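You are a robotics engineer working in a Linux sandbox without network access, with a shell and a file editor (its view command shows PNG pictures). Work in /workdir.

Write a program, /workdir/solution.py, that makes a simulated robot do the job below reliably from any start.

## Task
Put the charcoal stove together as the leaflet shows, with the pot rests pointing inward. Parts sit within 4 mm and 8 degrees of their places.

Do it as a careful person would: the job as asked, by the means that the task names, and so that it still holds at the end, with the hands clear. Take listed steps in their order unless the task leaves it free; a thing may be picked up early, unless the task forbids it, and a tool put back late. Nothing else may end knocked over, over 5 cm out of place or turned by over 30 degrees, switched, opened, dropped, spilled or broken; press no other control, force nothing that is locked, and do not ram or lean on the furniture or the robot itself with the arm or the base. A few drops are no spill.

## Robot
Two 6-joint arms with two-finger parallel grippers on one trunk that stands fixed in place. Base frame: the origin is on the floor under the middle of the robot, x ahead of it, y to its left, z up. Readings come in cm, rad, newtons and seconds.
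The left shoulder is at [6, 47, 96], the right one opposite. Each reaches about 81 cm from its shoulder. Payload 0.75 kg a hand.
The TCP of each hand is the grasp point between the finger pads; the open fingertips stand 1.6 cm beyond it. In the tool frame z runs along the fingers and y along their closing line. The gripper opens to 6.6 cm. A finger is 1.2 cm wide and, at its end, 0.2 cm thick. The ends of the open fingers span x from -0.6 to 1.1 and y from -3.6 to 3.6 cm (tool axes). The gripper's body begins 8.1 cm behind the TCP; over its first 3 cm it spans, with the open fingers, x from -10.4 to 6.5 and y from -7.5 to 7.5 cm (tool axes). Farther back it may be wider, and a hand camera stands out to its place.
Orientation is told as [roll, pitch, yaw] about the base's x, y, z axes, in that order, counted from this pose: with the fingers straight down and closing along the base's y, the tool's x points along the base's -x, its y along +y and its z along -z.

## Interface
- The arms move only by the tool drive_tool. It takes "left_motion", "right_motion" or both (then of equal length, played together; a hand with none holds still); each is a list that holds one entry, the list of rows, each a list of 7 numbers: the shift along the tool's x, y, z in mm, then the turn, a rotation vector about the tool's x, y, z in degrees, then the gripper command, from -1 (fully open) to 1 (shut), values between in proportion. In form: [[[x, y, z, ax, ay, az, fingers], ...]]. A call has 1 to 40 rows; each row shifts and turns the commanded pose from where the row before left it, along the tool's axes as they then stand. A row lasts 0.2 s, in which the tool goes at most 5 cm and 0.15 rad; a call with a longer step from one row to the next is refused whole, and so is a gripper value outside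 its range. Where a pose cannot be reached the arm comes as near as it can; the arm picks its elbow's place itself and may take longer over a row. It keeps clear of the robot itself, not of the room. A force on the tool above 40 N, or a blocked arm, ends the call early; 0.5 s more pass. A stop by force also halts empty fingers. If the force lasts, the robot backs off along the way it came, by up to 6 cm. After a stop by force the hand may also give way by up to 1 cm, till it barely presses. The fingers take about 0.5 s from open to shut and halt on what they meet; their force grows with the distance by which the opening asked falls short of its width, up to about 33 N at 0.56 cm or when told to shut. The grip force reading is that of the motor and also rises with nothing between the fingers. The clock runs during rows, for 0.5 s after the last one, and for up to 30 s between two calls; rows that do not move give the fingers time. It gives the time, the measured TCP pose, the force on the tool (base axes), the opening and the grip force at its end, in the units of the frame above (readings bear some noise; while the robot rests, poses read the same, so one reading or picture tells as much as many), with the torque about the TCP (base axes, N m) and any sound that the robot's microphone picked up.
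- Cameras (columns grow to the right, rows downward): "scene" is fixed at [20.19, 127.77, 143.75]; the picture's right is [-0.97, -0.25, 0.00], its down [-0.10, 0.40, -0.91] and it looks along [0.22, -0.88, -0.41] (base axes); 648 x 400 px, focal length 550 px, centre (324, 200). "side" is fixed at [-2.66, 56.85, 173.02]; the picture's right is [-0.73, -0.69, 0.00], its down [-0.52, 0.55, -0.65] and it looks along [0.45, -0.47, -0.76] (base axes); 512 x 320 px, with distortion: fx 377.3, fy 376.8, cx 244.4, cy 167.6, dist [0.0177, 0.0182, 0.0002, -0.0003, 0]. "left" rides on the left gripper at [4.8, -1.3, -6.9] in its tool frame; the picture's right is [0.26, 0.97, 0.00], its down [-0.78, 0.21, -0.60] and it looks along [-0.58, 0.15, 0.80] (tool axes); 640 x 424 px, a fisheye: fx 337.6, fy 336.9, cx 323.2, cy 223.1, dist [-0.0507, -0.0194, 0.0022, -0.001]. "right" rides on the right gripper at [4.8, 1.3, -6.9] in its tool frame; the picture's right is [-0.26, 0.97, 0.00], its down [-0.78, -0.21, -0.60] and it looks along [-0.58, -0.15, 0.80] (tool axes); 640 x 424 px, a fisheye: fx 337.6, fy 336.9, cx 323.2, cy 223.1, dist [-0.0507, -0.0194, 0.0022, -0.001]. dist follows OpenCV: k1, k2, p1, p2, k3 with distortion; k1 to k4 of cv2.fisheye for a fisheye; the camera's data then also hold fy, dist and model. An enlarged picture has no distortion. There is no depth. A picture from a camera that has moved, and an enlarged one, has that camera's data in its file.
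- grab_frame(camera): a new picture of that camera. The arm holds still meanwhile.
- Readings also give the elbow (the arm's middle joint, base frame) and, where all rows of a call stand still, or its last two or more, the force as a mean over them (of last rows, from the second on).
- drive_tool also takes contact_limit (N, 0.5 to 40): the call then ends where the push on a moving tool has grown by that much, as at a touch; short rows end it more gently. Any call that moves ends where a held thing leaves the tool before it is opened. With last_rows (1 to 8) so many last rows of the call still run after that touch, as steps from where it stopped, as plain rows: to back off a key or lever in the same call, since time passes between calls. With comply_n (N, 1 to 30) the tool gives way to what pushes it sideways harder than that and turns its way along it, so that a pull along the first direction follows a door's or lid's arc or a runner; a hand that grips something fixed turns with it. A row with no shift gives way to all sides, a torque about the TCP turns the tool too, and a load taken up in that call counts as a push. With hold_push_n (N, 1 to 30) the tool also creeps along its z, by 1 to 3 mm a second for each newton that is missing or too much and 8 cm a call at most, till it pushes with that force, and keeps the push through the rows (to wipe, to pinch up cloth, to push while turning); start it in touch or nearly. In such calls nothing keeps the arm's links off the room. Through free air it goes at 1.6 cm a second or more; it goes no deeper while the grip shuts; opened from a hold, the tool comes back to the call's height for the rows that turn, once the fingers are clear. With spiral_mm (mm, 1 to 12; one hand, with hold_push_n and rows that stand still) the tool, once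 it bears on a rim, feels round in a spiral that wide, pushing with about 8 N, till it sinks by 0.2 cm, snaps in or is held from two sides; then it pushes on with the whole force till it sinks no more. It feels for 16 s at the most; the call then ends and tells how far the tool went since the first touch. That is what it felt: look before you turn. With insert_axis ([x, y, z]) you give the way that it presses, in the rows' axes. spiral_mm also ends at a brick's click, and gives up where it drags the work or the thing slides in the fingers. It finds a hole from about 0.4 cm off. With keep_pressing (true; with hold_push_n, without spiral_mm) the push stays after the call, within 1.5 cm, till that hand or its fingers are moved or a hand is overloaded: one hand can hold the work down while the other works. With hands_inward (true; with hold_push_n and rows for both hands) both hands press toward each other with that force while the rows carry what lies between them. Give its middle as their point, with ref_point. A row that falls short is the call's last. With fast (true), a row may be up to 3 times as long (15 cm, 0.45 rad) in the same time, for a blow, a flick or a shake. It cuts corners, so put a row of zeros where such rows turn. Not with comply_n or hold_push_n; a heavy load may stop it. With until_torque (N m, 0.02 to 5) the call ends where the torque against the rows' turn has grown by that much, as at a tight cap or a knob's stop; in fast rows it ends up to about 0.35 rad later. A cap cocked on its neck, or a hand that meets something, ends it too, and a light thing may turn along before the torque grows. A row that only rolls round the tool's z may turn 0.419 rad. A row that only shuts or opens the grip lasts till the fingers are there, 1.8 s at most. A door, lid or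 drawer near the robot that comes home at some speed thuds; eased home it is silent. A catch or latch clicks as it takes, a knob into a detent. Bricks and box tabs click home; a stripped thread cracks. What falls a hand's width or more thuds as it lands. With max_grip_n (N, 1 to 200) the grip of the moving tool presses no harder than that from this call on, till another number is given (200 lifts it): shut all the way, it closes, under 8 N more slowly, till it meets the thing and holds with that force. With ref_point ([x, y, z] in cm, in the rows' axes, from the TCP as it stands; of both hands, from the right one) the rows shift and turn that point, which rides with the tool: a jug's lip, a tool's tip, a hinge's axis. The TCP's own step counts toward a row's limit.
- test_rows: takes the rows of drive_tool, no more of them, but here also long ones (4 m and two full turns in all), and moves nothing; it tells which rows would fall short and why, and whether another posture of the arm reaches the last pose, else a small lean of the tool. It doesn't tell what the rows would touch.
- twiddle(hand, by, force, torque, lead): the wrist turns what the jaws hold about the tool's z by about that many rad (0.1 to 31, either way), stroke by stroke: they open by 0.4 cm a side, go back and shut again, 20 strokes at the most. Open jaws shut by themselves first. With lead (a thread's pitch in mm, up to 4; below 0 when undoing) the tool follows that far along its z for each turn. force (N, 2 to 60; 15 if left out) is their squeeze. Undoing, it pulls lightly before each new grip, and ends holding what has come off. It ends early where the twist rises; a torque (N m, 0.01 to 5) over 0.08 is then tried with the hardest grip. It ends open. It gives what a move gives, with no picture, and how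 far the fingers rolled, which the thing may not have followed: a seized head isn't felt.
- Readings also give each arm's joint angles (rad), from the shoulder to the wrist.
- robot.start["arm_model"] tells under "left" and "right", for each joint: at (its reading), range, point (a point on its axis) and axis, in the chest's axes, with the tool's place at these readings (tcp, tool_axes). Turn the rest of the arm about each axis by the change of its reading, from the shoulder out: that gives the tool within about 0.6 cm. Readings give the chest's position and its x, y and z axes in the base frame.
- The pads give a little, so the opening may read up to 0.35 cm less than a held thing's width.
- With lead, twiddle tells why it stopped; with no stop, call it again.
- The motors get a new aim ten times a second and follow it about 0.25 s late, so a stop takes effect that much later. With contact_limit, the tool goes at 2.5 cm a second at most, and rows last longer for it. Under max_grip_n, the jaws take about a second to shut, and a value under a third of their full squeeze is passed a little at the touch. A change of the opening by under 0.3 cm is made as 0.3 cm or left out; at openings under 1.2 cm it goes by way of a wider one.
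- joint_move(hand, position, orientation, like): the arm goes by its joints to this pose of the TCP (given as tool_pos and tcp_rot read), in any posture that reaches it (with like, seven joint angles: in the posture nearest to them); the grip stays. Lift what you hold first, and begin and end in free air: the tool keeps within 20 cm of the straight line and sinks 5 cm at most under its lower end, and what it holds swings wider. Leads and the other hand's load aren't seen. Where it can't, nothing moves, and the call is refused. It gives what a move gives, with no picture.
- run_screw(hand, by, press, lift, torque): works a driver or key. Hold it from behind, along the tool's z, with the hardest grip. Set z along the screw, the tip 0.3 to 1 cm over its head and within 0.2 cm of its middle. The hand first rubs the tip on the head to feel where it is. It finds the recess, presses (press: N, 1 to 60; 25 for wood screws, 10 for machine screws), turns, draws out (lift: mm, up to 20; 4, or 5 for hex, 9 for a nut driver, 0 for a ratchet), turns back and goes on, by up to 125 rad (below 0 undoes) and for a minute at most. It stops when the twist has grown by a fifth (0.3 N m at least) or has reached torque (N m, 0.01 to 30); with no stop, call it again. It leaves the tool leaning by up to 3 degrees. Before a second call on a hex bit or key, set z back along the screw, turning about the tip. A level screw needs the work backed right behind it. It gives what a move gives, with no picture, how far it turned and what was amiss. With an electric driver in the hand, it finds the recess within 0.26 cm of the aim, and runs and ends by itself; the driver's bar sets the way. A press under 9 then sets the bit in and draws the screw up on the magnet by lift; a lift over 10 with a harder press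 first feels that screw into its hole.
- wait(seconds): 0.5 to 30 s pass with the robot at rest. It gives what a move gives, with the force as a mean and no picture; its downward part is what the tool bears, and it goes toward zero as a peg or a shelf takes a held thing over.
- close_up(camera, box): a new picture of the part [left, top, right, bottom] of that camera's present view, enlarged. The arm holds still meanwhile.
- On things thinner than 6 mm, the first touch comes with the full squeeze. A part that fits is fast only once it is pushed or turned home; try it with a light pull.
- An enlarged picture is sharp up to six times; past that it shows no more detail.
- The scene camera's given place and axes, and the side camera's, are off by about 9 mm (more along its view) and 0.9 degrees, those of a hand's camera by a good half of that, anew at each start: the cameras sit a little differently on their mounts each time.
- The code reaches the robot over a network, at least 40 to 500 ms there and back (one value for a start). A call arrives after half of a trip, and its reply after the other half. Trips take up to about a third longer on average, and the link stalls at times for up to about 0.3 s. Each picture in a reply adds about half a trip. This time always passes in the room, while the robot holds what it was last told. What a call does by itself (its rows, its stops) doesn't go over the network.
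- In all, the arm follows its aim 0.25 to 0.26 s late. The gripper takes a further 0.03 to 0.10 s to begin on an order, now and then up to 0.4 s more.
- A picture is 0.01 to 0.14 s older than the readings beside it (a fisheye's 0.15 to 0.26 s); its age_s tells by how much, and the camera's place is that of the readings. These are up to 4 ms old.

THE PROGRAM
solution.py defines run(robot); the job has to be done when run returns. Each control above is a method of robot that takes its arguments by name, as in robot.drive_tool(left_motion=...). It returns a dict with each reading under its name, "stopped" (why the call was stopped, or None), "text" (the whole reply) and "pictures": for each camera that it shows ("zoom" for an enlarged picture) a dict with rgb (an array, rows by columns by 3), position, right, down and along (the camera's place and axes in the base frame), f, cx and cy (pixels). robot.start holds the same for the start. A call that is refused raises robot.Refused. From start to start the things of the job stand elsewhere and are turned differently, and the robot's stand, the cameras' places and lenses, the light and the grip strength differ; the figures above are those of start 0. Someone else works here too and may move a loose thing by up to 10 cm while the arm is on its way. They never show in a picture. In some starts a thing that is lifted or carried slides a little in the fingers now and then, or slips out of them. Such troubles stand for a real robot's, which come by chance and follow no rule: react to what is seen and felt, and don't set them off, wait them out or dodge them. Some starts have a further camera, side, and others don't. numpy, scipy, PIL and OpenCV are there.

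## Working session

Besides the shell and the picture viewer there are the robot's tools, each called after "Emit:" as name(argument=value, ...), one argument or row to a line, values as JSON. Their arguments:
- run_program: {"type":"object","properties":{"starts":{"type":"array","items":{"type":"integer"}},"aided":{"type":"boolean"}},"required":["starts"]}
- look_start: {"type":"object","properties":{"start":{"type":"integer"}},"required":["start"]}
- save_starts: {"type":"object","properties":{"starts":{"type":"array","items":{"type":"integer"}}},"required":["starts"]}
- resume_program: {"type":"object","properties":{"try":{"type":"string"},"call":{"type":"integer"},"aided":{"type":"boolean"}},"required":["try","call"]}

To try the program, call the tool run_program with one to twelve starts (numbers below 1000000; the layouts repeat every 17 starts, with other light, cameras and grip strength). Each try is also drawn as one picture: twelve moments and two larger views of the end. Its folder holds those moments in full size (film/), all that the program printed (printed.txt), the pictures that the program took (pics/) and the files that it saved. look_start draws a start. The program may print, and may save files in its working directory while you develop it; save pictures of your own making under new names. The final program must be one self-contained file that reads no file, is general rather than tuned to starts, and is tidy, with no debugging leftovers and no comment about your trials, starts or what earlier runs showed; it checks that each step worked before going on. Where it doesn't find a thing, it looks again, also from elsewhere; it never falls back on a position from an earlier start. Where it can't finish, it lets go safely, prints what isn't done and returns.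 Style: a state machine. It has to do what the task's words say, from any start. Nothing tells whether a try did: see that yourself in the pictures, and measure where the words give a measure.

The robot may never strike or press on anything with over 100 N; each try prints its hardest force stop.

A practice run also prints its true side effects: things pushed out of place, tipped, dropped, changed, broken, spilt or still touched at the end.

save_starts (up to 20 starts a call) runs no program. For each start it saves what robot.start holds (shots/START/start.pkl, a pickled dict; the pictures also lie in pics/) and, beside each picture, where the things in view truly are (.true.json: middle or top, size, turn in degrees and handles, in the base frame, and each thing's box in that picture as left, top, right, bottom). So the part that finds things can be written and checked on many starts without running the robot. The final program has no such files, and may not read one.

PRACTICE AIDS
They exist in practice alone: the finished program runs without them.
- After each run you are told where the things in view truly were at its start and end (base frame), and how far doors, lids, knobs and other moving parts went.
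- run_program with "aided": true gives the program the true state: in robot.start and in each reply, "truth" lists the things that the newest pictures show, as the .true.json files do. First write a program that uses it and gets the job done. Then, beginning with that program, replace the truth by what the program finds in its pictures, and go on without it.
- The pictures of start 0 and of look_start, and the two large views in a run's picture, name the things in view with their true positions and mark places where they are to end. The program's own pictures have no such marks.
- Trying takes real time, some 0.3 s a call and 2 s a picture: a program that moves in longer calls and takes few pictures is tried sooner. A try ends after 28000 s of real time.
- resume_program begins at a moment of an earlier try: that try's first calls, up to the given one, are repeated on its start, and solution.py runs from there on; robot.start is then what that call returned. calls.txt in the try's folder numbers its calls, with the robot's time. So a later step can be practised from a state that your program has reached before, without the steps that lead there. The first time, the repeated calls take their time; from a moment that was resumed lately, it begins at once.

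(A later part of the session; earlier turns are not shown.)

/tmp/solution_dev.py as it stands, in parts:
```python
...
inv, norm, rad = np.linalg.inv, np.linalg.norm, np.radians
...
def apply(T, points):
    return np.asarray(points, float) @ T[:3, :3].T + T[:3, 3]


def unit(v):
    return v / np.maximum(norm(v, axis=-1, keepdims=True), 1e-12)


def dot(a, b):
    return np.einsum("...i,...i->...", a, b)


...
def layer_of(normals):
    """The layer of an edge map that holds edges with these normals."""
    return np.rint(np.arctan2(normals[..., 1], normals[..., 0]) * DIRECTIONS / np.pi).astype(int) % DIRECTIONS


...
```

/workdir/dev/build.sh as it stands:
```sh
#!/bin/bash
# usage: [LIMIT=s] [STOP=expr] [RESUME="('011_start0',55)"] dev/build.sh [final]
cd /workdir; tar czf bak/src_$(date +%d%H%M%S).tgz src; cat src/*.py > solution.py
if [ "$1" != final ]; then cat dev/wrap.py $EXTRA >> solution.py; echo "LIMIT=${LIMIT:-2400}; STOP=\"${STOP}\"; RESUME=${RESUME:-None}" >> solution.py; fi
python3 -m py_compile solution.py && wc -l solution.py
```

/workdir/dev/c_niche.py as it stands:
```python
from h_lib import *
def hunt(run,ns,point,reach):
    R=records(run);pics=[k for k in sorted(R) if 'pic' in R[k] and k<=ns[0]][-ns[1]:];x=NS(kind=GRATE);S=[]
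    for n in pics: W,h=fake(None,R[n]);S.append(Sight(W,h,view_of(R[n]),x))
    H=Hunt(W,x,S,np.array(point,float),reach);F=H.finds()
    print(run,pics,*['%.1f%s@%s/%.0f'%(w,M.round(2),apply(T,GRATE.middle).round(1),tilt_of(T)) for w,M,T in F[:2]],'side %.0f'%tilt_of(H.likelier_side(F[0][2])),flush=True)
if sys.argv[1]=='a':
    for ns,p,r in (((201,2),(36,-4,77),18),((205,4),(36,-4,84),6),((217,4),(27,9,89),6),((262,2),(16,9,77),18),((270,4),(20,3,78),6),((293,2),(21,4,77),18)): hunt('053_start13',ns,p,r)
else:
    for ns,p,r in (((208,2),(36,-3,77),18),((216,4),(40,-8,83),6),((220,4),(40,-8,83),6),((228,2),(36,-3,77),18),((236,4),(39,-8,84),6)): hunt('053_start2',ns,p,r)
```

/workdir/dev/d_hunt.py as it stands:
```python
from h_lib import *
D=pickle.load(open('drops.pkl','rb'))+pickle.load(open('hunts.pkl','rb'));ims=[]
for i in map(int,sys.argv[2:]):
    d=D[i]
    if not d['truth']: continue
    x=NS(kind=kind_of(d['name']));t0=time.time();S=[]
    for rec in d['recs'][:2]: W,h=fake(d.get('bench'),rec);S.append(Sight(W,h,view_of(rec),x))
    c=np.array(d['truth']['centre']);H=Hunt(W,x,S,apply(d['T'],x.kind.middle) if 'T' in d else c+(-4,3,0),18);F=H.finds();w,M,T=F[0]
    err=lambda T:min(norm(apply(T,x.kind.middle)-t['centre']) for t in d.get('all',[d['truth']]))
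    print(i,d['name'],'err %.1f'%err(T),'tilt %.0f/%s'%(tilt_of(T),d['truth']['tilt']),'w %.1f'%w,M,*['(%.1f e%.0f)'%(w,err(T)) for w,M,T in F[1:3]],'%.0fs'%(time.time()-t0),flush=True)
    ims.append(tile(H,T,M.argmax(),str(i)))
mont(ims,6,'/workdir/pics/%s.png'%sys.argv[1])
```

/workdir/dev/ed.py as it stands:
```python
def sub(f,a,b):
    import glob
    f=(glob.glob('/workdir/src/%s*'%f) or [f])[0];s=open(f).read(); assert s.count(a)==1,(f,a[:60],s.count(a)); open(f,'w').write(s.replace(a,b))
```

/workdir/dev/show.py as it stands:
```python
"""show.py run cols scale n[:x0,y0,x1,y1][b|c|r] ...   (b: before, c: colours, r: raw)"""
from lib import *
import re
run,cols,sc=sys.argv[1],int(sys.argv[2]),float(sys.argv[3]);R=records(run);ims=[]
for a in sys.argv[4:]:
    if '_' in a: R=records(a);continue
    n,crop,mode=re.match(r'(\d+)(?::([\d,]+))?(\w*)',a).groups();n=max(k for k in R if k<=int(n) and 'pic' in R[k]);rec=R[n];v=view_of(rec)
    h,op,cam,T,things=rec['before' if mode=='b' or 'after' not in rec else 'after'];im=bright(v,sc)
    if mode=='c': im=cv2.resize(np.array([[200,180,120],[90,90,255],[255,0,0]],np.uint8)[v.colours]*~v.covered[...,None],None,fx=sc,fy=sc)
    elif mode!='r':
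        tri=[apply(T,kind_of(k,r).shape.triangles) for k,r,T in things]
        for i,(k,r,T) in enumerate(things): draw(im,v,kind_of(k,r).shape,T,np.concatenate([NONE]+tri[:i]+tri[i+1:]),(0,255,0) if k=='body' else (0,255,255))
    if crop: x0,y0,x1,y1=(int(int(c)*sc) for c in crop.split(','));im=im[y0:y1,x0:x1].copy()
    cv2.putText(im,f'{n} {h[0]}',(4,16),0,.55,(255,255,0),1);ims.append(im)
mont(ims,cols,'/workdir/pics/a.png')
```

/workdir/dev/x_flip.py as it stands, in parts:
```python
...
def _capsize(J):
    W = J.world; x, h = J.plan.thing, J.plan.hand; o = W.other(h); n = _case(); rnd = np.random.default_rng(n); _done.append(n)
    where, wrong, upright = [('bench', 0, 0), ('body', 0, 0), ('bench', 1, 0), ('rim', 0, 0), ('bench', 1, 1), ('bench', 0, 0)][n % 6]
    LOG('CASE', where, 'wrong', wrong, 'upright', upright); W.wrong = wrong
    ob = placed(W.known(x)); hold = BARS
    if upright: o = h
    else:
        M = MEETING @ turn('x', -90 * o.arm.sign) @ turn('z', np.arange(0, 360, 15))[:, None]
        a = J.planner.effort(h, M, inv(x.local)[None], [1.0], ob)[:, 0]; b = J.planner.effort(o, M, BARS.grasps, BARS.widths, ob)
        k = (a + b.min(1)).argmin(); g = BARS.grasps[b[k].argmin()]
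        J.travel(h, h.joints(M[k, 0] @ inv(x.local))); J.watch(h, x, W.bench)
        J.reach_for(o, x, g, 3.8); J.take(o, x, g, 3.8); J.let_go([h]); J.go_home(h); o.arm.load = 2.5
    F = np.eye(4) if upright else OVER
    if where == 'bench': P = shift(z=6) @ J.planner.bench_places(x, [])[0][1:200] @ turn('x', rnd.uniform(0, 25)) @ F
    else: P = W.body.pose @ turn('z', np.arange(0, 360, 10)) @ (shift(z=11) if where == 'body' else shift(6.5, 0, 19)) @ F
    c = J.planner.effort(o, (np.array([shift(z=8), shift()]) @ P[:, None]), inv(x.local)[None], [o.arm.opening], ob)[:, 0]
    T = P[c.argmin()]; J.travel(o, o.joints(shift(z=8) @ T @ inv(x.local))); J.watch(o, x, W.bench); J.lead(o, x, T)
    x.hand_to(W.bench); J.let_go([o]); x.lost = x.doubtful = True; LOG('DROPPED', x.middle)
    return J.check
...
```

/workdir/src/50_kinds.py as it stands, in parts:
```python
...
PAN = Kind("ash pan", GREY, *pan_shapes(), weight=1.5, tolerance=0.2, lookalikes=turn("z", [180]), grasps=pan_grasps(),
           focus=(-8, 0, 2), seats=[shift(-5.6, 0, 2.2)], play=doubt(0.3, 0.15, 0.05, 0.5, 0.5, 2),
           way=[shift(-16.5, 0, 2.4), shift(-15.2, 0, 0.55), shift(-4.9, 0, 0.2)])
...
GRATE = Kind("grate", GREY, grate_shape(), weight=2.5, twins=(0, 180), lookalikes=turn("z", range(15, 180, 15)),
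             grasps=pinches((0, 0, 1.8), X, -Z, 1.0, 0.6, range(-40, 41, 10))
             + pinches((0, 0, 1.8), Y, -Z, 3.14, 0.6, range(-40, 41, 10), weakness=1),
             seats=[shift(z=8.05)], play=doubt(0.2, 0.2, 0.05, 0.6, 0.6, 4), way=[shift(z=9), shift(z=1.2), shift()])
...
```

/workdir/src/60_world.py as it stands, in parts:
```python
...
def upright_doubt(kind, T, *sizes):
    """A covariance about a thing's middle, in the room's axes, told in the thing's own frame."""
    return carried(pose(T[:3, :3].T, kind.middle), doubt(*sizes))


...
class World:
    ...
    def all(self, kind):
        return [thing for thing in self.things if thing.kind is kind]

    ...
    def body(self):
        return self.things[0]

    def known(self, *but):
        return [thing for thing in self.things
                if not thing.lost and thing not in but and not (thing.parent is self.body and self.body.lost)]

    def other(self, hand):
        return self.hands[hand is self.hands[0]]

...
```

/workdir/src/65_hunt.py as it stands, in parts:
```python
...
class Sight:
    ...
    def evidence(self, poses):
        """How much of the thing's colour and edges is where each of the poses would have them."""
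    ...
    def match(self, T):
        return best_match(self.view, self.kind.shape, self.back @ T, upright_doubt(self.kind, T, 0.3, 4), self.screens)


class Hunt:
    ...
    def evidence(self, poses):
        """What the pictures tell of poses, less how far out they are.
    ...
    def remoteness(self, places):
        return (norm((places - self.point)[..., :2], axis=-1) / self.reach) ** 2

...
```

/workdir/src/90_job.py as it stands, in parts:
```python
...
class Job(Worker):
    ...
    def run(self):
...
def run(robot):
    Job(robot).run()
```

```bash
cd /workdir/dev && cat > e_tmp.py <<'E'
from ed import sub
sub('60','''        return [T for T in poses if all(norm(apply(T, kind.middle) - other.middle) > 1 for other in self.known(thing))]
''','''        taken = [other.middle for other in self.known(thing, self.body)]
        return [T for T in poses if all(norm(apply(T, kind.middle) - middle) > 1 for middle in taken)]
''')
sub('65','''        """What the pictures tell of poses, less how far out they are.

        The pan seldom lands on its back, and the grate seldom stays on its edge outside the body.
        """
        centres, up = self.centres(poses), poses[:, 2, 2]
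        seldom = {PAN: up < 0, GRATE: (abs(up) < 0.5) & (centres[:, 2] < self.ceiling)}.get(self.kind, False)
        return (np.mean([sight.evidence(poses) for sight in self.sights], axis=0) - 1.5 * seldom
                - 0.3 * self.remoteness(centres))
''','''        """What the pictures tell of poses, less how far out they are; the pan seldom lands on its back."""
        capsized = (poses[:, 2, 2] < 0) & (self.kind is PAN)
        return (np.mean([sight.evidence(poses) for sight in self.sights], axis=0) - 1.5 * capsized
                - 0.3 * self.remoteness(self.centres(poses)))
''')
sub('65','''        return 4 * (colour.mean(1) + (self.edges[layer_of(run[..., ::-1] * (1, -1)), row, column] * length).mean(1))
''','''        edges = (self.edges[layer_of(run[..., ::-1] * (1, -1)), row, column] * length).mean(1)
        return 4 * (colour.mean(1) + edges * self.telling(poses))

    def telling(self, poses):
        """How much the edges count at poses before the camera: edge-on, the grate looks like any straight line."""
        return np.minimum(1, 2 * abs(dot(poses[..., :3, 2], unit(poses[..., :3, 3])))) if self.kind is GRATE else 1
''')
E
python3 e_tmp.py; rm e_tmp.py; sed -i 's/^    W.known=.*/    W.known=lambda *but:[t for t in W.things if not any(t is b for b in but)]/' h_lib.py
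(timeout 500 ./py c_niche.py a > /tmp/a.txt 2>&1 & timeout 500 ./py c_niche.py b > /tmp/b.txt 2>&1; wait; cat /tmp/a.txt /tmp/b.txt); timeout 200 ./py d_hunt.py b 3 12 22 27
```

```text
053_start13 [199, 201] 4.4[0.84 0.86]@[36.  -3.7 81.4]/180 1.5[0.19 0.43]@[28.4  9.2 91.1]/53 side 180
053_start13 [199, 201, 203, 205] 4.4[0.84 0.86 0.81 0.89]@[36.  -3.7 81.4]/179 side 179
053_start13 [211, 213, 215, 217] 2.4[0.17 0.69 0.71 0.74]@[21.  9. 80.]/109 2.0[0.26 0.67 0.29 0.78]@[26.1  6.7 92.3]/124 side 71
053_start13 [260, 262] 3.7[0.8  0.78]@[21.5 13.2 80.1]/68 3.6[0.79 0.77]@[21.5  4.8 80.2]/68 side 68
053_start13 [264, 266, 268, 270] 3.1[0.69 0.75 0.64 0.83]@[19.7  3.9 79.7]/88 1.3[0.35 0.21 0.23 0.75]@[20.4 -2.2 83.7]/93 side 88
053_start13 [291, 293] 3.3[0.84 0.56]@[35.4 -4.2 84.6]/27 3.0[0.75 0.26]@[21.2 -3.7 80.3]/63 side 27
053_start2 [206, 208] 4.2[0.82 0.82]@[39.1 -7.  81.6]/173 3.6[0.82 0.78]@[ 27.6 -12.5  89.6]/134 side 173
053_start2 [210, 212, 214, 216] 3.8[0.82 0.82 0.85 0.8 ]@[39.1 -7.  81.7]/172 side 172
053_start2 [214, 216, 218, 220] 4.2[0.85 0.81 0.8  0.77]@[39.1 -7.  81.6]/173 side 173
053_start2 [226, 228] 4.0[0.77 0.79]@[39.2 -7.1 81.7]/172 3.9[0.82 0.81]@[19.8  2.  79.5]/107 side 172
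053_start2 [230, 232, 234, 236] 2.1[0.   0.   0.78 0.8 ]@[39.1 -7.1 81.6]/173 side 173
3 grate err 0.3 tilt 1/0 w 5.2 [0.78 0.78] (3.0 e17) 6s
12 grate err 0.3 tilt 1/0 w 4.8 [0.69 0.76] 6s
22 grate err 0.6 tilt 34/34 w 4.2 [0.73 0.82] (1.8 e15) (1.6 e8) 6s
27 grate err 0.6 tilt 1/0 w 5.0 [0.83 0.72] 6s
```

```bash
cd /workdir/dev && cat > e_tmp.py <<'E'
from ed import sub
sub('65','''        return np.array([match.worth * min(1, match.length / (45 * self.kind.radius)) for match in matches]), T
''','''        return np.array([sight.merit(match) for sight, match in zip(self.sights, matches)]), T
''')
sub('65','''self.back @ T, upright_doubt(self.kind, T, 0.3, 4), self.screens)
''','''self.back @ T, upright_doubt(self.kind, T, 0.3, 4), self.screens)

    def merit(self, match):
        return match.worth * min(1, match.length / (45 * self.kind.radius)) * (0.8 + 0.2 * self.telling(match.pose))
''')
E
python3 e_tmp.py; rm e_tmp.py; timeout 500 ./py c_niche.py a; cd ..; sed -i "s/\[('bench', 0, 0), ('body', 0, 0), ('bench', 1, 0), ('rim', 0, 0), ('bench', 1, 1), ('bench', 0, 0)\]/[('body', 0, 0), ('rim', 0, 0), ('body', 1, 1), ('rim', 0, 1), ('out', 0, 0), ('out', 0, 1)]/; s/(shift(z=11) if where == 'body' else shift(6.5, 0, 19))/(shift(z=11) if where == 'body' else shift(7.5 if where == 'rim' else 11.5, 0, 20))/" dev/x_flip.py; rm -f /tmp/case.txt; STOP="W.all(GRATE)[0].seat is not None" EXTRA=dev/x_flip.py dev/build.sh
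```

```text
053_start13 [199, 201] 4.4[0.84 0.86]@[36.  -3.7 81.4]/180 1.3[0.19 0.35]@[28.4  9.2 91.1]/53 side 180
053_start13 [199, 201, 203, 205] 4.4[0.84 0.86 0.81 0.89]@[36.  -3.7 81.4]/179 side 179
053_start13 [211, 213, 215, 217] 2.0[0.16 0.56 0.56 0.6 ]@[21.  9. 80.]/109 1.8[0.26 0.55 0.29 0.64]@[26.1  6.7 92.3]/124 side 71
053_start13 [260, 262] 3.1[0.64 0.63]@[21.5 13.2 80.1]/68 3.0[0.63 0.62]@[21.5  4.8 80.2]/68 side 68
053_start13 [264, 266, 268, 270] 2.5[0.56 0.6  0.51 0.67]@[19.7  3.9 79.7]/88 1.0[0.29 0.2  0.23 0.61]@[20.4 -2.2 83.7]/93 side 88
053_start13 [291, 293] 3.0[0.61 0.67]@[35.4 -4.1 82.8]/167 2.7[0.6  0.26]@[21.2 -3.7 80.3]/63 side 167
2690 solution.py
```

Emit:
run_program(
  starts=[13,8,4,6,10,15],
)

```text
start 13: the program ran to its end; ended at 525 s after 278 calls; force stops 0; side effects: none; picture: runs/054_start13/film.png
truly, at the start (base frame, cm): ash pan middle [35.7, -23.2, 75.2], turned -81.0 degrees; air shutter middle [37.0, -35.0, 78.9], turned -90.0 degrees; cast grate middle [39.3, 25.4, 75.2], turned -99.0 degrees; clay lining middle [56.7, 26.3, 77.8], turned 97.0 degrees; clay lining middle [51.0, 42.5, 77.8], turned 142.0 degrees; clay lining middle [31.2, 43.2, 77.8], turned 27.0 degrees; pot rest middle [53.4, -24.0, 78.5], turned 0.0 degrees; pot rest middle [53.4, -30.0, 78.5], turned 0.0 degrees; pot rest middle [53.4, -36.0, 78.5], turned 0.0 degrees; stove body middle [53.5, 0.0, 81.3], turned -90.0 degrees
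truly, at the end (base frame, cm): ash pan middle [29.2, -7.9, 77.4], turned -55.0 degrees; air shutter middle [25.2, -10.9, 79.9], turned 125.0 degrees; cast grate middle [35.3, -3.8, 83.2], turned -55.0 degrees; clay lining middle [56.7, 26.3, 77.8], turned 97.0 degrees; clay lining middle [51.0, 42.5, 77.8], turned 142.0 degrees; clay lining middle [31.2, 43.2, 77.8], turned 27.0 degrees; pot rest middle [53.4, -24.0, 78.5], turned 0.0 degrees; pot rest middle [53.4, -30.0, 78.5], turned 0.0 degrees; pot rest middle [53.4, -36.0, 78.5], turned 0.0 degrees
Trouble: stopped in row 6 (right hand): the held thing left the tool; the commanded pose is now the measured one
Trouble: stopped in row 6 (right hand): the held thing left the tool; the commanded pose is now the measured one
Not fitted: lining, lining, lining, pot rest, pot rest, pot rest

start 8: the program ran to its end; ended at 516 s after 295 calls; force stops 0; side effects: none; picture: runs/054_start8/film.png
truly, at the start (base frame, cm): ash pan middle [63.6, -27.6, 75.2], turned -4.0 degrees; air shutter middle [37.0, -35.0, 78.9], turned -90.0 degrees; cast grate middle [30.2, 4.9, 75.2], turned 84.0 degrees; clay lining middle [67.1, 21.6, 77.8], turned -110.0 degrees; clay lining middle [62.9, 38.2, 77.8], turned -65.0 degrees; clay lining middle [35.6, 30.6, 77.8], turned 90.0 degrees; pot rest middle [53.4, -24.0, 78.5], turned 0.0 degrees; pot rest middle [53.4, -30.0, 78.5], turned 0.0 degrees; pot rest middle [53.4, -36.0, 78.5], turned 0.0 degrees; stove body middle [53.5, 0.0, 81.3], turned -90.0 degrees
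truly, at the end (base frame, cm): ash pan middle [30.5, -3.0, 77.4], turned -135.0 degrees; air shutter middle [27.0, 0.6, 79.9], turned 45.0 degrees; cast grate middle [35.8, -8.0, 83.2], turned 45.0 degrees; clay lining middle [67.1, 21.6, 77.8], turned -110.0 degrees; clay lining middle [62.9, 38.2, 77.8], turned -65.0 degrees; clay lining middle [35.6, 30.6, 77.8], turned 90.0 degrees; pot rest middle [53.4, -24.0, 78.5], turned 0.0 degrees; pot rest middle [53.4, -30.0, 78.5], turned 0.0 degrees; pot rest middle [53.4, -36.0, 78.5], turned 0.0 degrees
Trouble: the grate isn't where it was
Trouble: the grip has missed
Not fitted: lining, lining, lining, pot rest, pot rest, pot rest

start 4: the program ran to its end; ended at 560 s after 267 calls; force stops 0; side effects: none; picture: runs/054_start4/film.png
truly, at the start (base frame, cm): ash pan middle [38.6, -22.0, 75.2], turned -105.0 degrees; air shutter middle [37.0, -35.0, 78.9], turned -90.0 degrees; cast grate middle [35.0, 22.4, 75.2], turned 177.0 degrees; clay lining middle [60.6, 22.7, 77.8], turned -67.0 degrees; clay lining middle [55.0, 39.2, 77.8], turned 134.0 degrees; clay lining middle [35.0, 39.8, 77.8], turned -20.0 degrees; pot rest middle [53.4, -24.0, 78.5], turned 0.0 degrees; pot rest middle [53.4, -30.0, 78.5], turned 0.0 degrees; pot rest middle [53.4, -36.0, 78.5], turned 0.0 degrees; stove body middle [53.5, 0.0, 81.3], turned -90.0 degrees
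truly, at the end (base frame, cm): ash pan middle [29.5, -5.6, 77.4], turned -54.0 degrees; air shutter middle [25.4, -8.6, 79.9], turned 126.0 degrees; cast grate middle [35.6, -1.2, 83.2], turned -54.0 degrees; clay lining middle [54.7, 30.8, 76.0], turned -65.0 degrees; clay lining middle [52.7, 43.1, 76.0], turned 119.0 degrees; clay lining middle [35.0, 39.8, 77.8], turned -20.0 degrees; pot rest middle [53.4, -24.0, 78.5], turned 0.0 degrees; pot rest middle [53.4, -30.0, 78.5], turned 0.0 degrees; pot rest middle [53.4, -36.0, 78.5], turned 0.0 degrees
Not fitted: lining, lining, lining, pot rest, pot rest, pot rest

start 6: the program ran to its end; ended at 521 s after 258 calls; force stops 0; side effects: none; picture: runs/054_start6/film.png
truly, at the start (base frame, cm): ash pan middle [37.6, -17.0, 75.2], turned -73.0 degrees; air shutter middle [37.0, -30.0, 78.9], turned -90.0 degrees; cast grate middle [31.2, 3.9, 75.2], turned 137.0 degrees; clay lining middle [56.3, 30.9, 77.8], turned -86.0 degrees; clay lining middle [57.3, 47.9, 77.8], turned 34.0 degrees; clay lining middle [35.1, 38.8, 77.8], turned -167.0 degrees; pot rest middle [53.4, -19.0, 78.5], turned 0.0 degrees; pot rest middle [53.4, -25.0, 78.5], turned 0.0 degrees; pot rest middle [53.4, -31.0, 78.5], turned 0.0 degrees; stove body middle [53.5, 5.0, 81.3], turned -90.0 degrees
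truly, at the end (base frame, cm): ash pan middle [29.7, -7.7, 77.4], turned -55.0 degrees; air shutter middle [25.5, -10.6, 79.9], turned 126.0 degrees; cast grate middle [35.7, -3.3, 83.2], turned 126.0 degrees; clay lining middle [56.3, 30.9, 77.8], turned -86.0 degrees; clay lining middle [57.3, 47.9, 77.8], turned 34.0 degrees; clay lining middle [35.1, 38.8, 77.8], turned -167.0 degrees; pot rest middle [53.4, -19.0, 78.5], turned 0.0 degrees; pot rest middle [53.4, -25.0, 78.5], turned 0.0 degrees; pot rest middle [53.4, -31.0, 78.5], turned 0.0 degrees
Not fitted: lining, lining, lining, pot rest, pot rest, pot rest

start 10: the program ran to its end; ended at 513 s after 299 calls; force stops 0; side effects: none; picture: runs/054_start10/film.png
truly, at the start (base frame, cm): ash pan middle [34.0, -16.4, 75.2], turned -85.0 degrees; air shutter middle [37.0, -30.0, 78.9], turned -90.0 degrees; cast grate middle [30.5, 3.5, 75.2], turned -98.0 degrees; clay lining middle [60.5, 32.2, 77.8], turned -68.0 degrees; clay lining middle [45.6, 50.6, 77.8], turned 87.0 degrees; clay lining middle [38.9, 35.1, 77.8], turned -5.0 degrees; pot rest middle [53.4, -19.0, 78.5], turned 0.0 degrees; pot rest middle [53.4, -25.0, 78.5], turned 0.0 degrees; pot rest middle [53.4, -31.0, 78.5], turned 0.0 degrees; stove body middle [53.5, 5.0, 81.3], turned -90.0 degrees
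truly, at the end (base frame, cm): ash pan middle [30.3, -2.8, 77.4], turned -124.0 degrees; air shutter middle [26.1, 0.2, 79.9], turned 56.0 degrees; cast grate middle [36.4, -6.7, 83.2], turned 55.0 degrees; clay lining middle [60.5, 32.2, 77.8], turned -68.0 degrees; clay lining middle [45.6, 50.6, 77.8], turned 87.0 degrees; clay lining middle [38.9, 35.1, 77.8], turned -5.0 degrees; pot rest middle [53.4, -19.0, 78.5], turned 0.0 degrees; pot rest middle [53.4, -25.0, 78.5], turned 0.0 degrees; pot rest middle [53.4, -31.0, 78.5], turned 0.0 degrees
Not fitted: lining, lining, lining, pot rest, pot rest, pot rest

start 15: the program ran to its end; ended at 778 s after 325 calls; force stops 0; side effects: st grate on the floor; picture: runs/054_start15/film.png
truly, at the start (base frame, cm): ash pan middle [40.0, -32.2, 75.2], turned -173.0 degrees; air shutter middle [47.0, -40.0, 78.9], turned -90.0 degrees; cast grate middle [40.7, -8.1, 75.2], turned -69.0 degrees; clay lining middle [63.2, 17.9, 77.8], turned -68.0 degrees; clay lining middle [59.1, 35.7, 77.8], turned -143.0 degrees; clay lining middle [42.6, 20.5, 77.8], turned 19.0 degrees; pot rest middle [63.4, -29.0, 78.5], turned 0.0 degrees; pot rest middle [63.4, -35.0, 78.5], turned 0.0 degrees; pot rest middle [63.4, -41.0, 78.5], turned 0.0 degrees; stove body middle [63.5, -5.0, 81.3], turned -90.0 degrees
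truly, at the end (base frame, cm): ash pan middle [38.1, -10.7, 77.4], turned -62.0 degrees; air shutter middle [33.8, -13.2, 79.9], turned -62.0 degrees; cast grate middle [58.5, -22.9, 1.3], turned 115.0 degrees; clay lining middle [63.2, 17.9, 77.8], turned -68.0 degrees; clay lining middle [59.1, 35.7, 77.8], turned -143.0 degrees; clay lining middle [42.6, 20.5, 77.8], turned 19.0 degrees; pot rest middle [63.4, -29.0, 78.5], turned 0.0 degrees; pot rest middle [63.4, -35.0, 78.5], turned 0.0 degrees; pot rest middle [63.4, -41.0, 78.5], turned 0.0 degrees
Trouble: stopped in row 6 (right hand): the held thing left the tool; the commanded pose is now the measured one
The grate can't be found.
Not fitted: grate, lining, lining, lining, pot rest, pot rest, pot rest
```

```bash
cd /workdir && for r in $(ls -d runs/054_*); do echo == $r; awk '/CASE/{f=1} f' $r/log.txt | grep -E "CASE|HUNT|REGAIN|STATE (pick|hand_over|shove)|TROUBLE|CHECK|!!|CRASH|END" | cut -c1-140 | head -18; done
```

```text
== runs/054_start10
203 316s CASE rim wrong 0 upright 0
226 367s HUNT grate [29. -5. 77.] 18 3.6[0.7  0.75]@[35.4 -6.4 83.8]/6 2.2[0.67 0.27]@[20.1 -5.9 79.6]/78
230 381s HUNT grate [35. -6. 84.] 6 3.9[0.76 0.8  0.77 0.79]@[35.2 -6.5 81.6]/175 1.1[0.49 0.33 0.35 0.26]@[29.3 -7.3 91.7]/20
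230 381s REGAIN grate [35.22 -6.45 81.55] 175
230 381s CHECK grate None [0.85 0.56 -1.68|-56.4 165.7 2.3]
230 381s STATE pick (368 real 52 cpu) grate right to BENCH [34.  1. 26.] cost 4.8 at [35.2 -6.5 81.6] tilt 11 [ 0.  -0.6 -1. ]
241 415s STATE hand_over (390 real 53 cpu)
267 467s STATE pick (435 real 55 cpu) grate left to body [0. 0. 9.] cost 1.4 at [49.  16.6 75.2] tilt 20 [0.7 0.  2.6]
298 504s CHECK grate 0 [0.16 0.05 -0.08|-0.5 0.2 0.0]
299 513s END (475 real 57 cpu)
== runs/054_start13
221 398s CASE out wrong 0 upright 0
244 450s HUNT grate [46. -8. 77.] 18 4.9[0.85 0.83]@[ 59.4 -11.1  75.5]/1 3.0[0.65 0.63]@[35.4  6.5 93.9]/34
248 465s HUNT grate [ 59. -11.  75.] 6 5.3[0.85 0.84 0.83 0.82]@[ 59.4 -11.1  75.4]/1
248 465s REGAIN grate [ 59.4  -11.09  75.4 ] 1
248 465s STATE pick (437 real 84 cpu) grate right to body [0. 0. 9.] cost 3.5 at [ 59.4 -11.1  75.4] tilt 20 [0.  0.  2.9]
277 520s CHECK grate 0 [0.03 0.02 -0.07|-0.1 -0.6 0.2]
278 525s END (483 real 87 cpu)
== runs/054_start15
251 465s CASE out wrong 0 upright 1
255 478s !! sound thud
256 480s !! sound thud
261 489s HUNT grate [34. -5. 77.] 18 2.4[0.57 0.57]@[16.5  4.5 79.2]/77 1.5[0.3  0.45]@[44.1 -5.3 86.8]/48
267 512s HUNT grate [34. -5. 77.] 18 2.3[0.56 0.34]@[ 25.3 -13.2  79.7]/106 1.4[0.37 0.31]@[30.6  0.3 91.5]/134
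272 533s HUNT grate [ 36. -20.  77.] 18 2.3[0.33 0.66]@[ 19.3 -21.3  79.9]/44 1.8[0.13 0.66]@[ 26.9 -18.5  78.6]/90
277 551s HUNT grate [36. 15. 77.] 18 2.1[0.43 0.53]@[34.2 -0.8 91.6]/81 2.1[0.53 0.38]@[30.3 20.  80. ]/79
282 570s HUNT grate [ 56. -20.  77.] 18 2.9[0.69 0.68]@[ 75.2 -30.5  76. ]/141 1.7[0.46 0.3 ]@[ 62.2 -28.9  85.1]/146
287 600s HUNT grate [ 75. -31.  76.] 6 2.4[0.28 0.32 0.64 0.66]@[ 77.9 -31.9  79.5]/67 1.3[0.38 0.31 0.25 0.25]@[ 78.6 -25.2  75.8]/5
292 630s HUNT grate [56. 15. 77.] 18 1.9[0.57 0.35]@[57.1 -0.5 93.9]/107 1.2[0.3  0.37]@[64.4 15.3 87.6]/78
297 647s HUNT grate [ 36. -42.  77.] 18 1.7[0.4  0.27]@[ 30.  -39.2  79.9]/78 1.2[0.21 0.01]@[ 22.7 -56.6  79.7]/59
301 660s HUNT grate [ 56. -42.  77.] 18 3.1[0.7 0.7]@[ 75.1 -44.1  79.7]/42 3.0[0.68 0.68]@[ 76.2 -37.5  75.6]/138
305 678s HUNT grate [ 75. -44.  80.] 6 2.4[0.69 0.69 0.22 0.39]@[ 76.  -44.6  78.9]/42
309 706s HUNT grate [ 76. -38.  76.] 6 2.5[0.68 0.68 0.16 0.67]@[ 78.1 -38.1  76.5]/40 0.8[0.36 0.29 0.14 0.21]@[ 71.9 -36.6  82.1]/144
314 729s HUNT grate [36. 42. 77.] 18 2.4[0.64 0.36]@[30.5 41.5 79.5]/80 1.4[0.2  0.37]@[25.1 36.4 76.6]/13
318 742s HUNT grate [56. 42. 77.] 18 1.4[0.  0.7]@[54.2 66.1 76.4]/142 1.1[0.27 0.33]@[51.1 41.2 85.7]/111
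324 766s HUNT grate [34. -5. 77.] 18 2.3[0.24 0.68]@[ 32.7 -12.5  94.1]/90 2.0[0.25 0.65]@[35.2 -4.5 94.6]/90
325 778s END (692 real 173 cpu)
== runs/054_start4
174 334s CASE body wrong 0 upright 0
198 399s HUNT grate [36. -1. 77.] 18 4.2[0.77 0.8 ]@[35.8 -1.1 82.9]/1 3.0[0.65 0.65]@[ 19.5 -11.4  78. ]/115
202 414s HUNT grate [36. -1. 83.] 6 4.3[0.79 0.83 0.8  0.86]@[35.8 -1.1 81.2]/180
202 414s REGAIN grate [35.82 -1.05 81.16] 180
202 414s CHECK grate None [-0.13 -0.17 -2.09|-76.1 -162.9 -0.3]
202 414s STATE pick (379 real 52 cpu) grate right to BENCH [34.  1. 26.] cost 5.0 at [35.8 -1.1 81.2] tilt 10 [ 0.   0.6 -1. ]
214 447s STATE hand_over (403 real 53 cpu)
239 508s STATE pick (455 real 55 cpu) grate left to body [0. 0. 9.] cost 0.1 at [37.  20.9 75.2] tilt 10 [ 0.  -0.2  2.8]
266 553s CHECK grate 0 [0.11 -0.01 -0.04|-0.1 -0.4 0.1]
267 559s END (496 real 57 cpu)
== runs/054_start6
217 415s CASE rim wrong 0 upright 1
227 440s HUNT grate [40.  3. 77.] 18 3.9[0.81 0.79]@[36.7 -2.9 83.4]/5 2.0[0.35 0.53]@[38.7  3.2 88.1]/128
231 455s HUNT grate [37. -3. 83.] 6 4.0[0.82 0.8  0.78 0.85]@[36.7 -2.8 83.4]/5
231 455s REGAIN grate [36.66 -2.82 83.37] 5
231 455s CHECK grate None [-0.73 -0.04 0.14|0.0 4.4 9.0]
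231 455s STATE pick (400 real 49 cpu) grate right to body [0. 0. 9.] cost 0.0 at [36.7 -2.8 83.4] tilt 5 [0.  0.4 2.8]
257 514s CHECK grate 0 [-0.02 0.10 -0.07|-0.0 0.1 -0.2]
258 520s END (444 real 51 cpu)
== runs/054_start8
240 388s CASE body wrong 1 upright 1
250 408s HUNT grate [36. -8. 77.] 18 3.6[0.59 0.69]@[36.1 -8.9 82.3]/170 2.8[0.64 0.63]@[33.4 -1.7 81.1]/174
254 424s HUNT grate [36. -9. 82.] 6 4.3[0.84 0.86 0.86 0.8 ]@[36.1 -8.4 82.9]/0
254 424s REGAIN grate [36.06 -8.39 81.13] 180
254 424s CHECK grate None [-0.14 -0.17 -2.06|-31.1 -176.9 -0.6]
254 424s STATE pick (385 real 57 cpu) grate right to BENCH [34.  1. 26.] cost 4.9 at [36.1 -8.4 81.1] tilt 10 [ 0.   0.6 -1. ]
265 458s STATE hand_over (409 real 57 cpu)
275 478s TROUBLE the grip has missed
294 510s CHECK grate 0 [-0.09 0.11 -0.09|-0.5 0.2 -0.4]
295 516s END (461 real 59 cpu)
```

```bash
cd /workdir && grep -E "STATE (pick|put|hand_over|move_body|shove)|WORLD|TROUBLE|HUNT|CASE|DROPPED|!!|lining (False|None)" runs/054_start4/log.txt | cut -c1-210; awk '$1>=174' runs/054_start4/log.txt | grep -E "move|lining" | cut -c1-110 | head -70
```

```text
32 74s WORLD 74.21 body(53.8 -0.2 -0) linin(35.5 39.6 -20) linin(55.2 39.1 133) linin(61.1 22.4 -67) grate(35.5 22.2 87) ash p(38.7 -22.1 -15) shutt(36.9 -35.1 180) pot r(56.0 -30.3 -0) shutt(36.9 -35.1 180) po
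32 74s STATE pick (74 real 20 cpu) ash pan right to body [-12.   0.   4.] cost 0.3 at [ 38.7 -22.1  75.4] tilt 20 [-4.4 -3.7  2.7]
42 93s STATE put (93 real 20 cpu)
93 174s STATE pick (165 real 24 cpu) shutter right to body [-13.   0.   6.] cost 0.7 at [ 37.  -35.1  79. ] tilt 20 [-0.   0.   7.8]
106 202s STATE put (183 real 24 cpu)
129 240s STATE move_body (218 real 26 cpu)
163 310s WORLD 74.02 body(35.3 -1.5 35) linin(35.4 39.7 -20) linin(55.3 39.2 133) linin(61.3 22.6 -67) grate(35.5 22.5 87) ash p(29.7 -5.5 35) shutt(37.0 -35.1 180) pot r(56.1 -30.3 -1) shutt(25.5 -8.5 35) pot 
163 310s STATE pick (274 real 27 cpu) grate left to body [0. 0. 9.] cost 0.1 at [35.5 22.5 75.2] tilt 10 [0.  0.2 2.8]
174 334s CASE body wrong 0 upright 0
193 389s DROPPED [35.76 -1.15 84.38]
198 399s HUNT grate [36. -1. 77.] 18 4.2[0.77 0.8 ]@[35.8 -1.1 82.9]/1 3.0[0.65 0.65]@[ 19.5 -11.4  78. ]/115
202 414s HUNT grate [36. -1. 83.] 6 4.3[0.79 0.83 0.8  0.86]@[35.8 -1.1 81.2]/180
202 414s STATE pick (379 real 52 cpu) grate right to BENCH [34.  1. 26.] cost 5.0 at [35.8 -1.1 81.2] tilt 10 [ 0.   0.6 -1. ]
214 447s STATE hand_over (403 real 53 cpu)
228 477s STATE put (430 real 54 cpu)
239 508s STATE pick (455 real 55 cpu) grate left to body [0. 0. 9.] cost 0.1 at [37.  20.9 75.2] tilt 10 [ 0.  -0.2  2.8]
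249 523s STATE put (467 real 55 cpu)
176 348s   move l [32.9  2.5 99.4] err [-0.14  0.1  -0.37] F [ 0.  0. -2.]
179 356s   move r [ 31.7  -4.5 100.1] err [-0.95  0.65 -0.69] F [-2. -2.  0.]
181 358s   move r [32.4 -2.1 99.4] err [ 0.08  0.04 -0.04] F [-3. -3.  0.]
183 361s   move r [32.   0.1 98.5] err [-0.05 -0.02 -0.11] F [-3. -5.  0.]
187 367s   move l [ 33.    7.8 100.6] err [-0.23 -0.09  0.41] F [ 3. -2. -1.]
188 374s   move l [ 20.9  46.2 109. ] err [-0.12  0.18 -0.01] F [ 0. -0. -0.]
189 382s   move r [34.9 -1.5 93.8] err [-0.26 -0.09 -0.24] F [-3. -4.  1.]
191 385s   move r [35.  -1.3 86.1] err [ 0.01  0.08 -0.01] F [-1.  0.  1.]
193 389s   move r [34.7 -3.4 91.4] err [-0.03 -0.14  0.15] F [ 3.  4. -1.]
194 393s   move r [ 27.8  -0.5 100.1] err [-0.06  0.13  0.35] F [ 0.  1. -1.]
197 399s   move r [39.4 -4.3 99.5] err [-0.02  0.14 -0.05] F [-4. -4. -1.]
199 410s   move r [33.  -1.7 95.3] err [ 0.18 -0.22 -0.15] F [3. 5. 0.]
201 414s   move r [40.6 -4.6 92.7] err [0.08 0.15 0.09] F [-5. -4. -1.]
204 435s   move r [35.  -2.6 88.1] err [-0.13 -0.37 -0.28] F [ 3.  4. -0.]
206 438s   move r [35.2 -1.4 85.7] err [0.05 0.17 0.21] F [-4. -4. -0.]
208 440s   move r [35.1 -1.5 85.4] err [-0.12  0.2  -0.07] F [ 4.  5. -1.]
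210 442s   move r [35.2 -1.3 83.2] err [-0.02 -0.06  0.08] F [-2. -3.  1.]
213 447s   move r [35.2 -1.4 86.9] err [-0.07 -0.1  -0.56] F [ 0.  1. -5.]
216 459s   move r [31.7 -0.3 99.6] err [-0.06 -0.11  0.23] F [ 3.  3. -4.]
219 466s   move l [ 32.2   5.8 103.4] err [-1.02 -0.78 -0.38] F [-2.  2.  0.]
221 469s   move l [ 33.2   3.9 101.9] err [-0.01 -0.08 -0.01] F [-2.  4.  0.]
223 471s   move l [ 33.1   2.1 100.4] err [-0.04 -0.01  0.01] F [-2.  2.  0.]
227 477s   move r [ 32.1  -5.9 101. ] err [0.08 0.03 0.37] F [ 3.  3. -1.]
229 485s   move r [ 20.8 -46.  109.1] err [-0.23 -0.01  0.14] F [ 0.  1. -1.]
231 497s   move l [36.9 21.4 80.4] err [-0.12  0.08 -0.17] F [-1.  0. -1.]
233 500s   move l [37.  21.1 77.4] err [-0.   -0.2   0.15] F [1. 0. 0.]
236 504s   move l [40.1 22.4 81.4] err [ 0.06 -0.16 -0.26] F [ 1. -1. -2.]
237 507s   move l [44.3 23.2 87.4] err [ 0.11  0.17 -0.04] F [ 0.  0. -2.]
239 508s    see l lining True [0.89] [-0.16 0.27 0.09|0.1 0.1 -0.0] 
241 513s   move l [37.4 21.  82.3] err [ 0.   -0.33  0.26] F [ 2. -1. -1.]
243 516s   move l [36.9 21.  78.9] err [-0.02 -0.07  0.01] F [ 1. -0.  1.]
245 518s   move l [36.5 20.8 76.7] err [0.   0.03 0.04] F [ 0. -0.  2.]
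248 523s   move l [36.4 21.  80.5] err [-0.14  0.19 -0.11] F [-0. -0. -6.]
250 530s   move l [36.  -1.4 93.5] err [ 0.21  0.01 -0.07] F [ 0.  0. -1.]
252 534s   move l [35.8 -1.2 86.5] err [ 0.11  0.14 -0.  ] F [ 0. -0. -2.]
254 536s   move l [35.8 -1.2 85.8] err [ 0.09  0.08 -0.07] F [ 0. -0. -2.]
256 538s   move l [35.7 -1.4 85.8] err [-0.07 -0.04 -0.11] F [-2.  3. -4.]
258 541s   move l [35.8 -1.4 84.9] err [0.1  0.   0.06] F [ 0. -0. -2.]
260 543s   move l [35.9 -1.4 84.8] err [-0.04  0.09  0.04] F [-3.  6. -3.]
263 549s   move l [35.4 -0.5 90.3] err [0.07 0.03 0.02] F [ 1. -1. -2.]
264 551s   move l [37.2  5.  96.3] err [0.01 0.02 0.14] F [ 0. -1. -1.]
267 559s   move l [ 20.6  46.1 108.8] err [-0.44  0.13 -0.18] F [ 1. -0.  1.]
```

View /workdir/runs/054_start4/film.png

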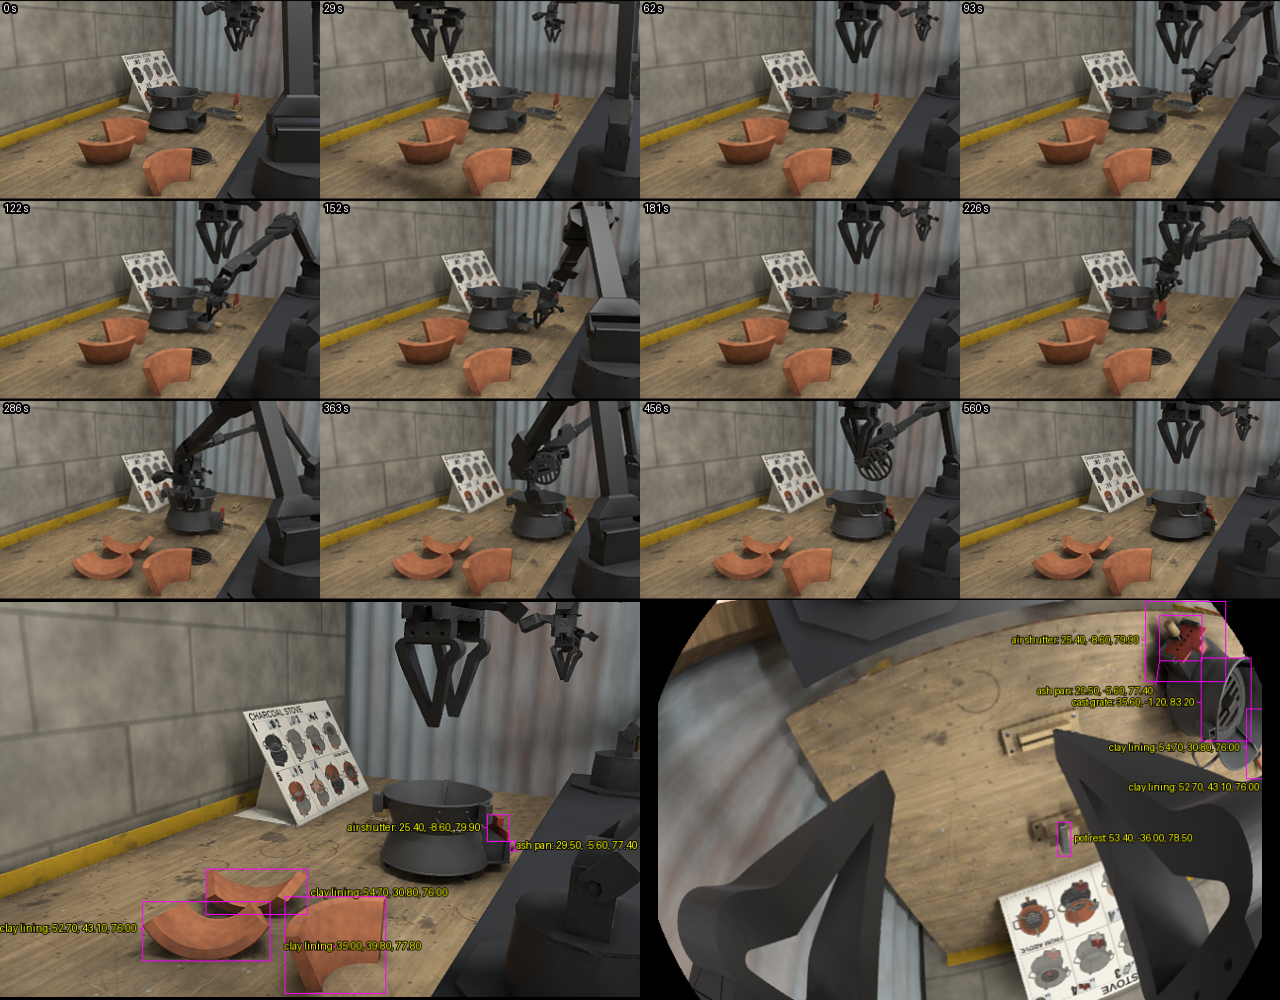

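```bash
cd /workdir && awk '$1>=126 && $1<=163' runs/054_start4/log.txt | grep -E "move|fingers|see l" | cut -c1-120; dev/py show.py 054_start4 3 0.75 133 135 137 139 141 161
```

```text
126 235s   move r [40.2  0.6 89.3] err [-0.   -0.06 -0.73] F [ 0.  0. -2.]
127 238s   move r [36.2 -1.1 94.1] err [-0.22 -0.08  0.26] F [ 2.  6. -1.]
128 240s   fingers [('r', 6.6, 6.6, 0.0)]
129 240s STATE move_body (218 real 26 cpu)
130 246s   move r [ 20.9 -46.  108.8] err [-0.09  0.05 -0.16] F [2. 1. 1.]
131 248s   fingers [('r', 2.3, 2.34, 0.1)]
132 253s   move r [ 53.1 -14.4  89.4] err [-0.3   0.5  -1.15] F [-5. -4. -1.]
134 256s   move r [ 53.4 -14.   87.9] err [0.05 0.09 0.25] F [2. 2. 1.]
136 258s   move r [ 53.1 -13.5  84.8] err [-0.18 -0.12 -0.52] F [-1. -0.  1.]
138 261s   move r [ 53.2 -13.4  85. ] err [-0.14  0.07 -0.31] F [ 0.  0. -3.]
140 263s   move r [ 53.4 -13.4  85.3] err [ 0.1   0.07 -0.06] F [ 2.  1. -2.]
142 265s   fingers [('l', 2.3, 2.31, 0.1)]
143 270s   move l [53.1 14.  90. ] err [-0.58 -1.08 -0.95] F [-5.  3. -0.]
144 270s    see l body True [0.7] [-0.17 -0.01 -0.08|0.0 -0.1 -0.2] 
145 273s   move l [53.4 14.3 87.8] err [-0.04 -0.05 -0.02] F [-2. -0.  0.]
146 273s    see l body True [0.74] [-0.04 0.00 0.04|-0.0 -0.0 -0.1] 
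147 275s   move l [53.4 13.7 85.7] err [ 0.05 -0.06  0.08] F [ 1. -0.  2.]
148 275s    see l body True [0.72] [-0.01 -0.00 0.03|-0.0 0.0 -0.0] 
149 278s   fingers [('r', 0.0, 0.57, 30.4), ('l', 0.0, 0.36, 30.2)]
150 279s   move r [ 53.3 -13.4  86. ] err [-0.28  0.07 -0.66] F [ -1.   0. -12.]
150 279s   move l [53.1 13.6 85.7] err [-0.22  0.04 -0.58] F [ -0.   1. -11.]
151 281s   move r [ 53.3 -13.4  86.1] err [-0.23  0.03 -0.6 ] F [  1.   2. -12.]
151 281s   move l [53.2 13.6 85.6] err [-0.15  0.01 -0.65] F [  7.  -4. -10.]
152 284s   move r [ 51.4 -13.7  85.8] err [-0.17  0.14 -0.91] F [ 10.   7. -10.]
152 284s   move l [47.8 13.1 85.6] err [-0.1   0.08 -0.7 ] F [  6.  -4. -12.]
153 286s   move r [ 49.2 -13.9  86.1] err [-0.43  0.06 -0.68] F [  7.   6. -11.]
153 286s   move l [42.5 12.3 86. ] err [-0.16  0.04 -0.41] F [  5.  -5. -12.]
154 289s   move r [ 47.2 -13.9  86.2] err [-0.42  0.02 -0.62] F [  8.   6. -11.]
154 289s   move l [37.4 11.3 86.2] err [-0.07  0.   -0.25] F [  5.  -4. -12.]
155 292s   move r [ 45.1 -13.7  86.2] err [-0.48 -0.04 -0.6 ] F [  5.   5. -12.]
155 292s   move l [32.4 10.2 86.5] err [ 0.1   0.06 -0.04] F [  4.  -5. -11.]
156 294s   move r [ 43.  -13.3  86.3] err [-0.41 -0.09 -0.56] F [  6.   4. -12.]
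156 294s   move l [27.4  8.8 86.7] err [0.11 0.05 0.1 ] F [  2.  -4. -12.]
157 296s   move r [ 43.  -12.6  85.9] err [-0.38  0.58 -0.08] F [ 0.  3. -1.]
157 296s   move l [27.3  9.3 85.6] err [-0.01  0.55 -0.16] F [ 0.  3. -0.]
158 298s   fingers [('r', 1.67, 1.68, 0.1), ('l', 1.46, 1.47, 0.1)]
159 300s   move r [ 44.1 -14.4  91.6] err [-0.11 -0.08  0.42] F [ 0.  1. -2.]
159 300s   move l [26.7 10.4 91.6] err [0.16 0.21 0.66] F [ 0. -0. -2.]
160 305s   move l [ 20.8  45.9 109. ] err [-0.18 -0.14 -0.05] F [ 2. -1.  2.]
161 308s   move r [ 37.  -11.2 101.4] err [ 0.13 -0.18  0.11] F [ 0.  0. -1.]
162 310s   fingers [('r', 6.6, 6.57, 0.0)]
```

View /workdir/pics/a.png

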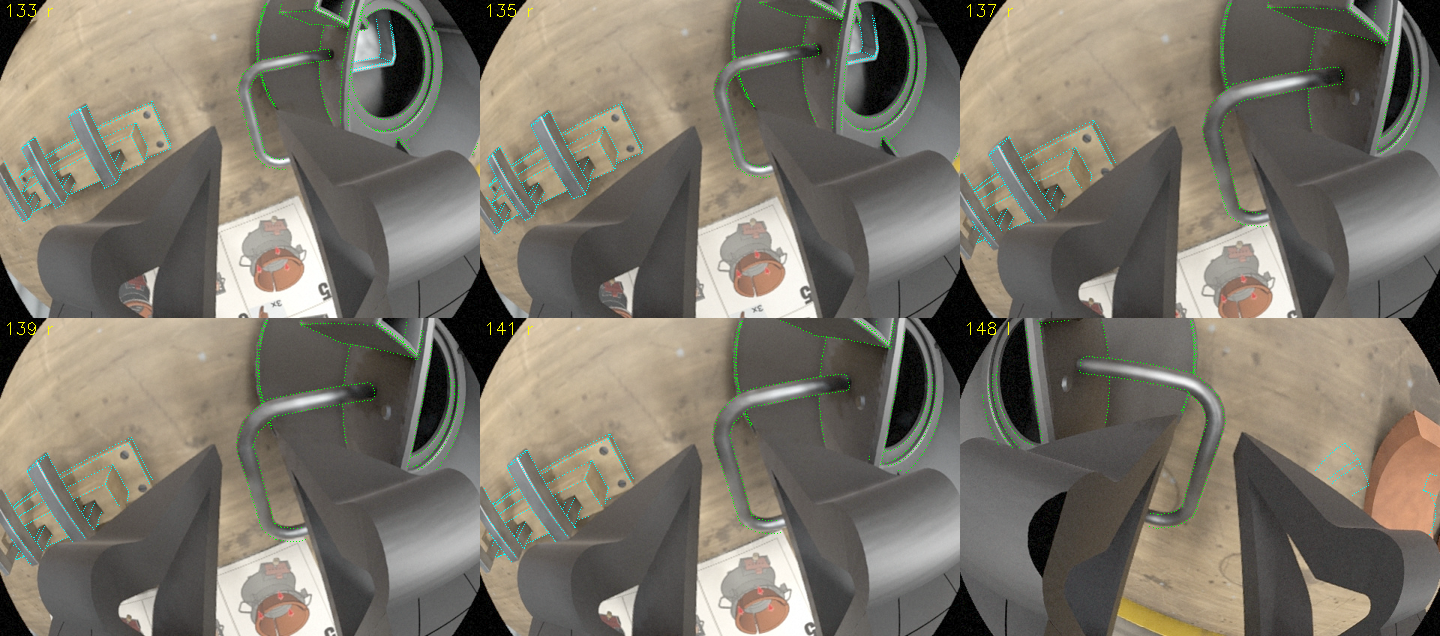

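```bash
cd /workdir && ls runs/054_start4/state_* | tr '\n' ' '; RESUME="('054_start4',266)" LIMIT=3600 dev/build.sh
```

```text
runs/054_start4/state_0.pkl runs/054_start4/state_106.pkl runs/054_start4/state_126.pkl runs/054_start4/state_129.pkl runs/054_start4/state_163.pkl runs/054_start4/state_193.pkl runs/054_start4/state_202.pkl runs/054_start4/state_214.pkl runs/054_start4/state_228.pkl runs/054_start4/state_236.pkl runs/054_start4/state_239.pkl runs/054_start4/state_249.pkl runs/054_start4/state_263.pkl runs/054_start4/state_266.pkl runs/054_start4/state_32.pkl runs/054_start4/state_42.pkl runs/054_start4/state_64.pkl runs/054_start4/state_67.pkl runs/054_start4/state_90.pkl runs/054_start4/state_93.pkl 2659 solution.py
```

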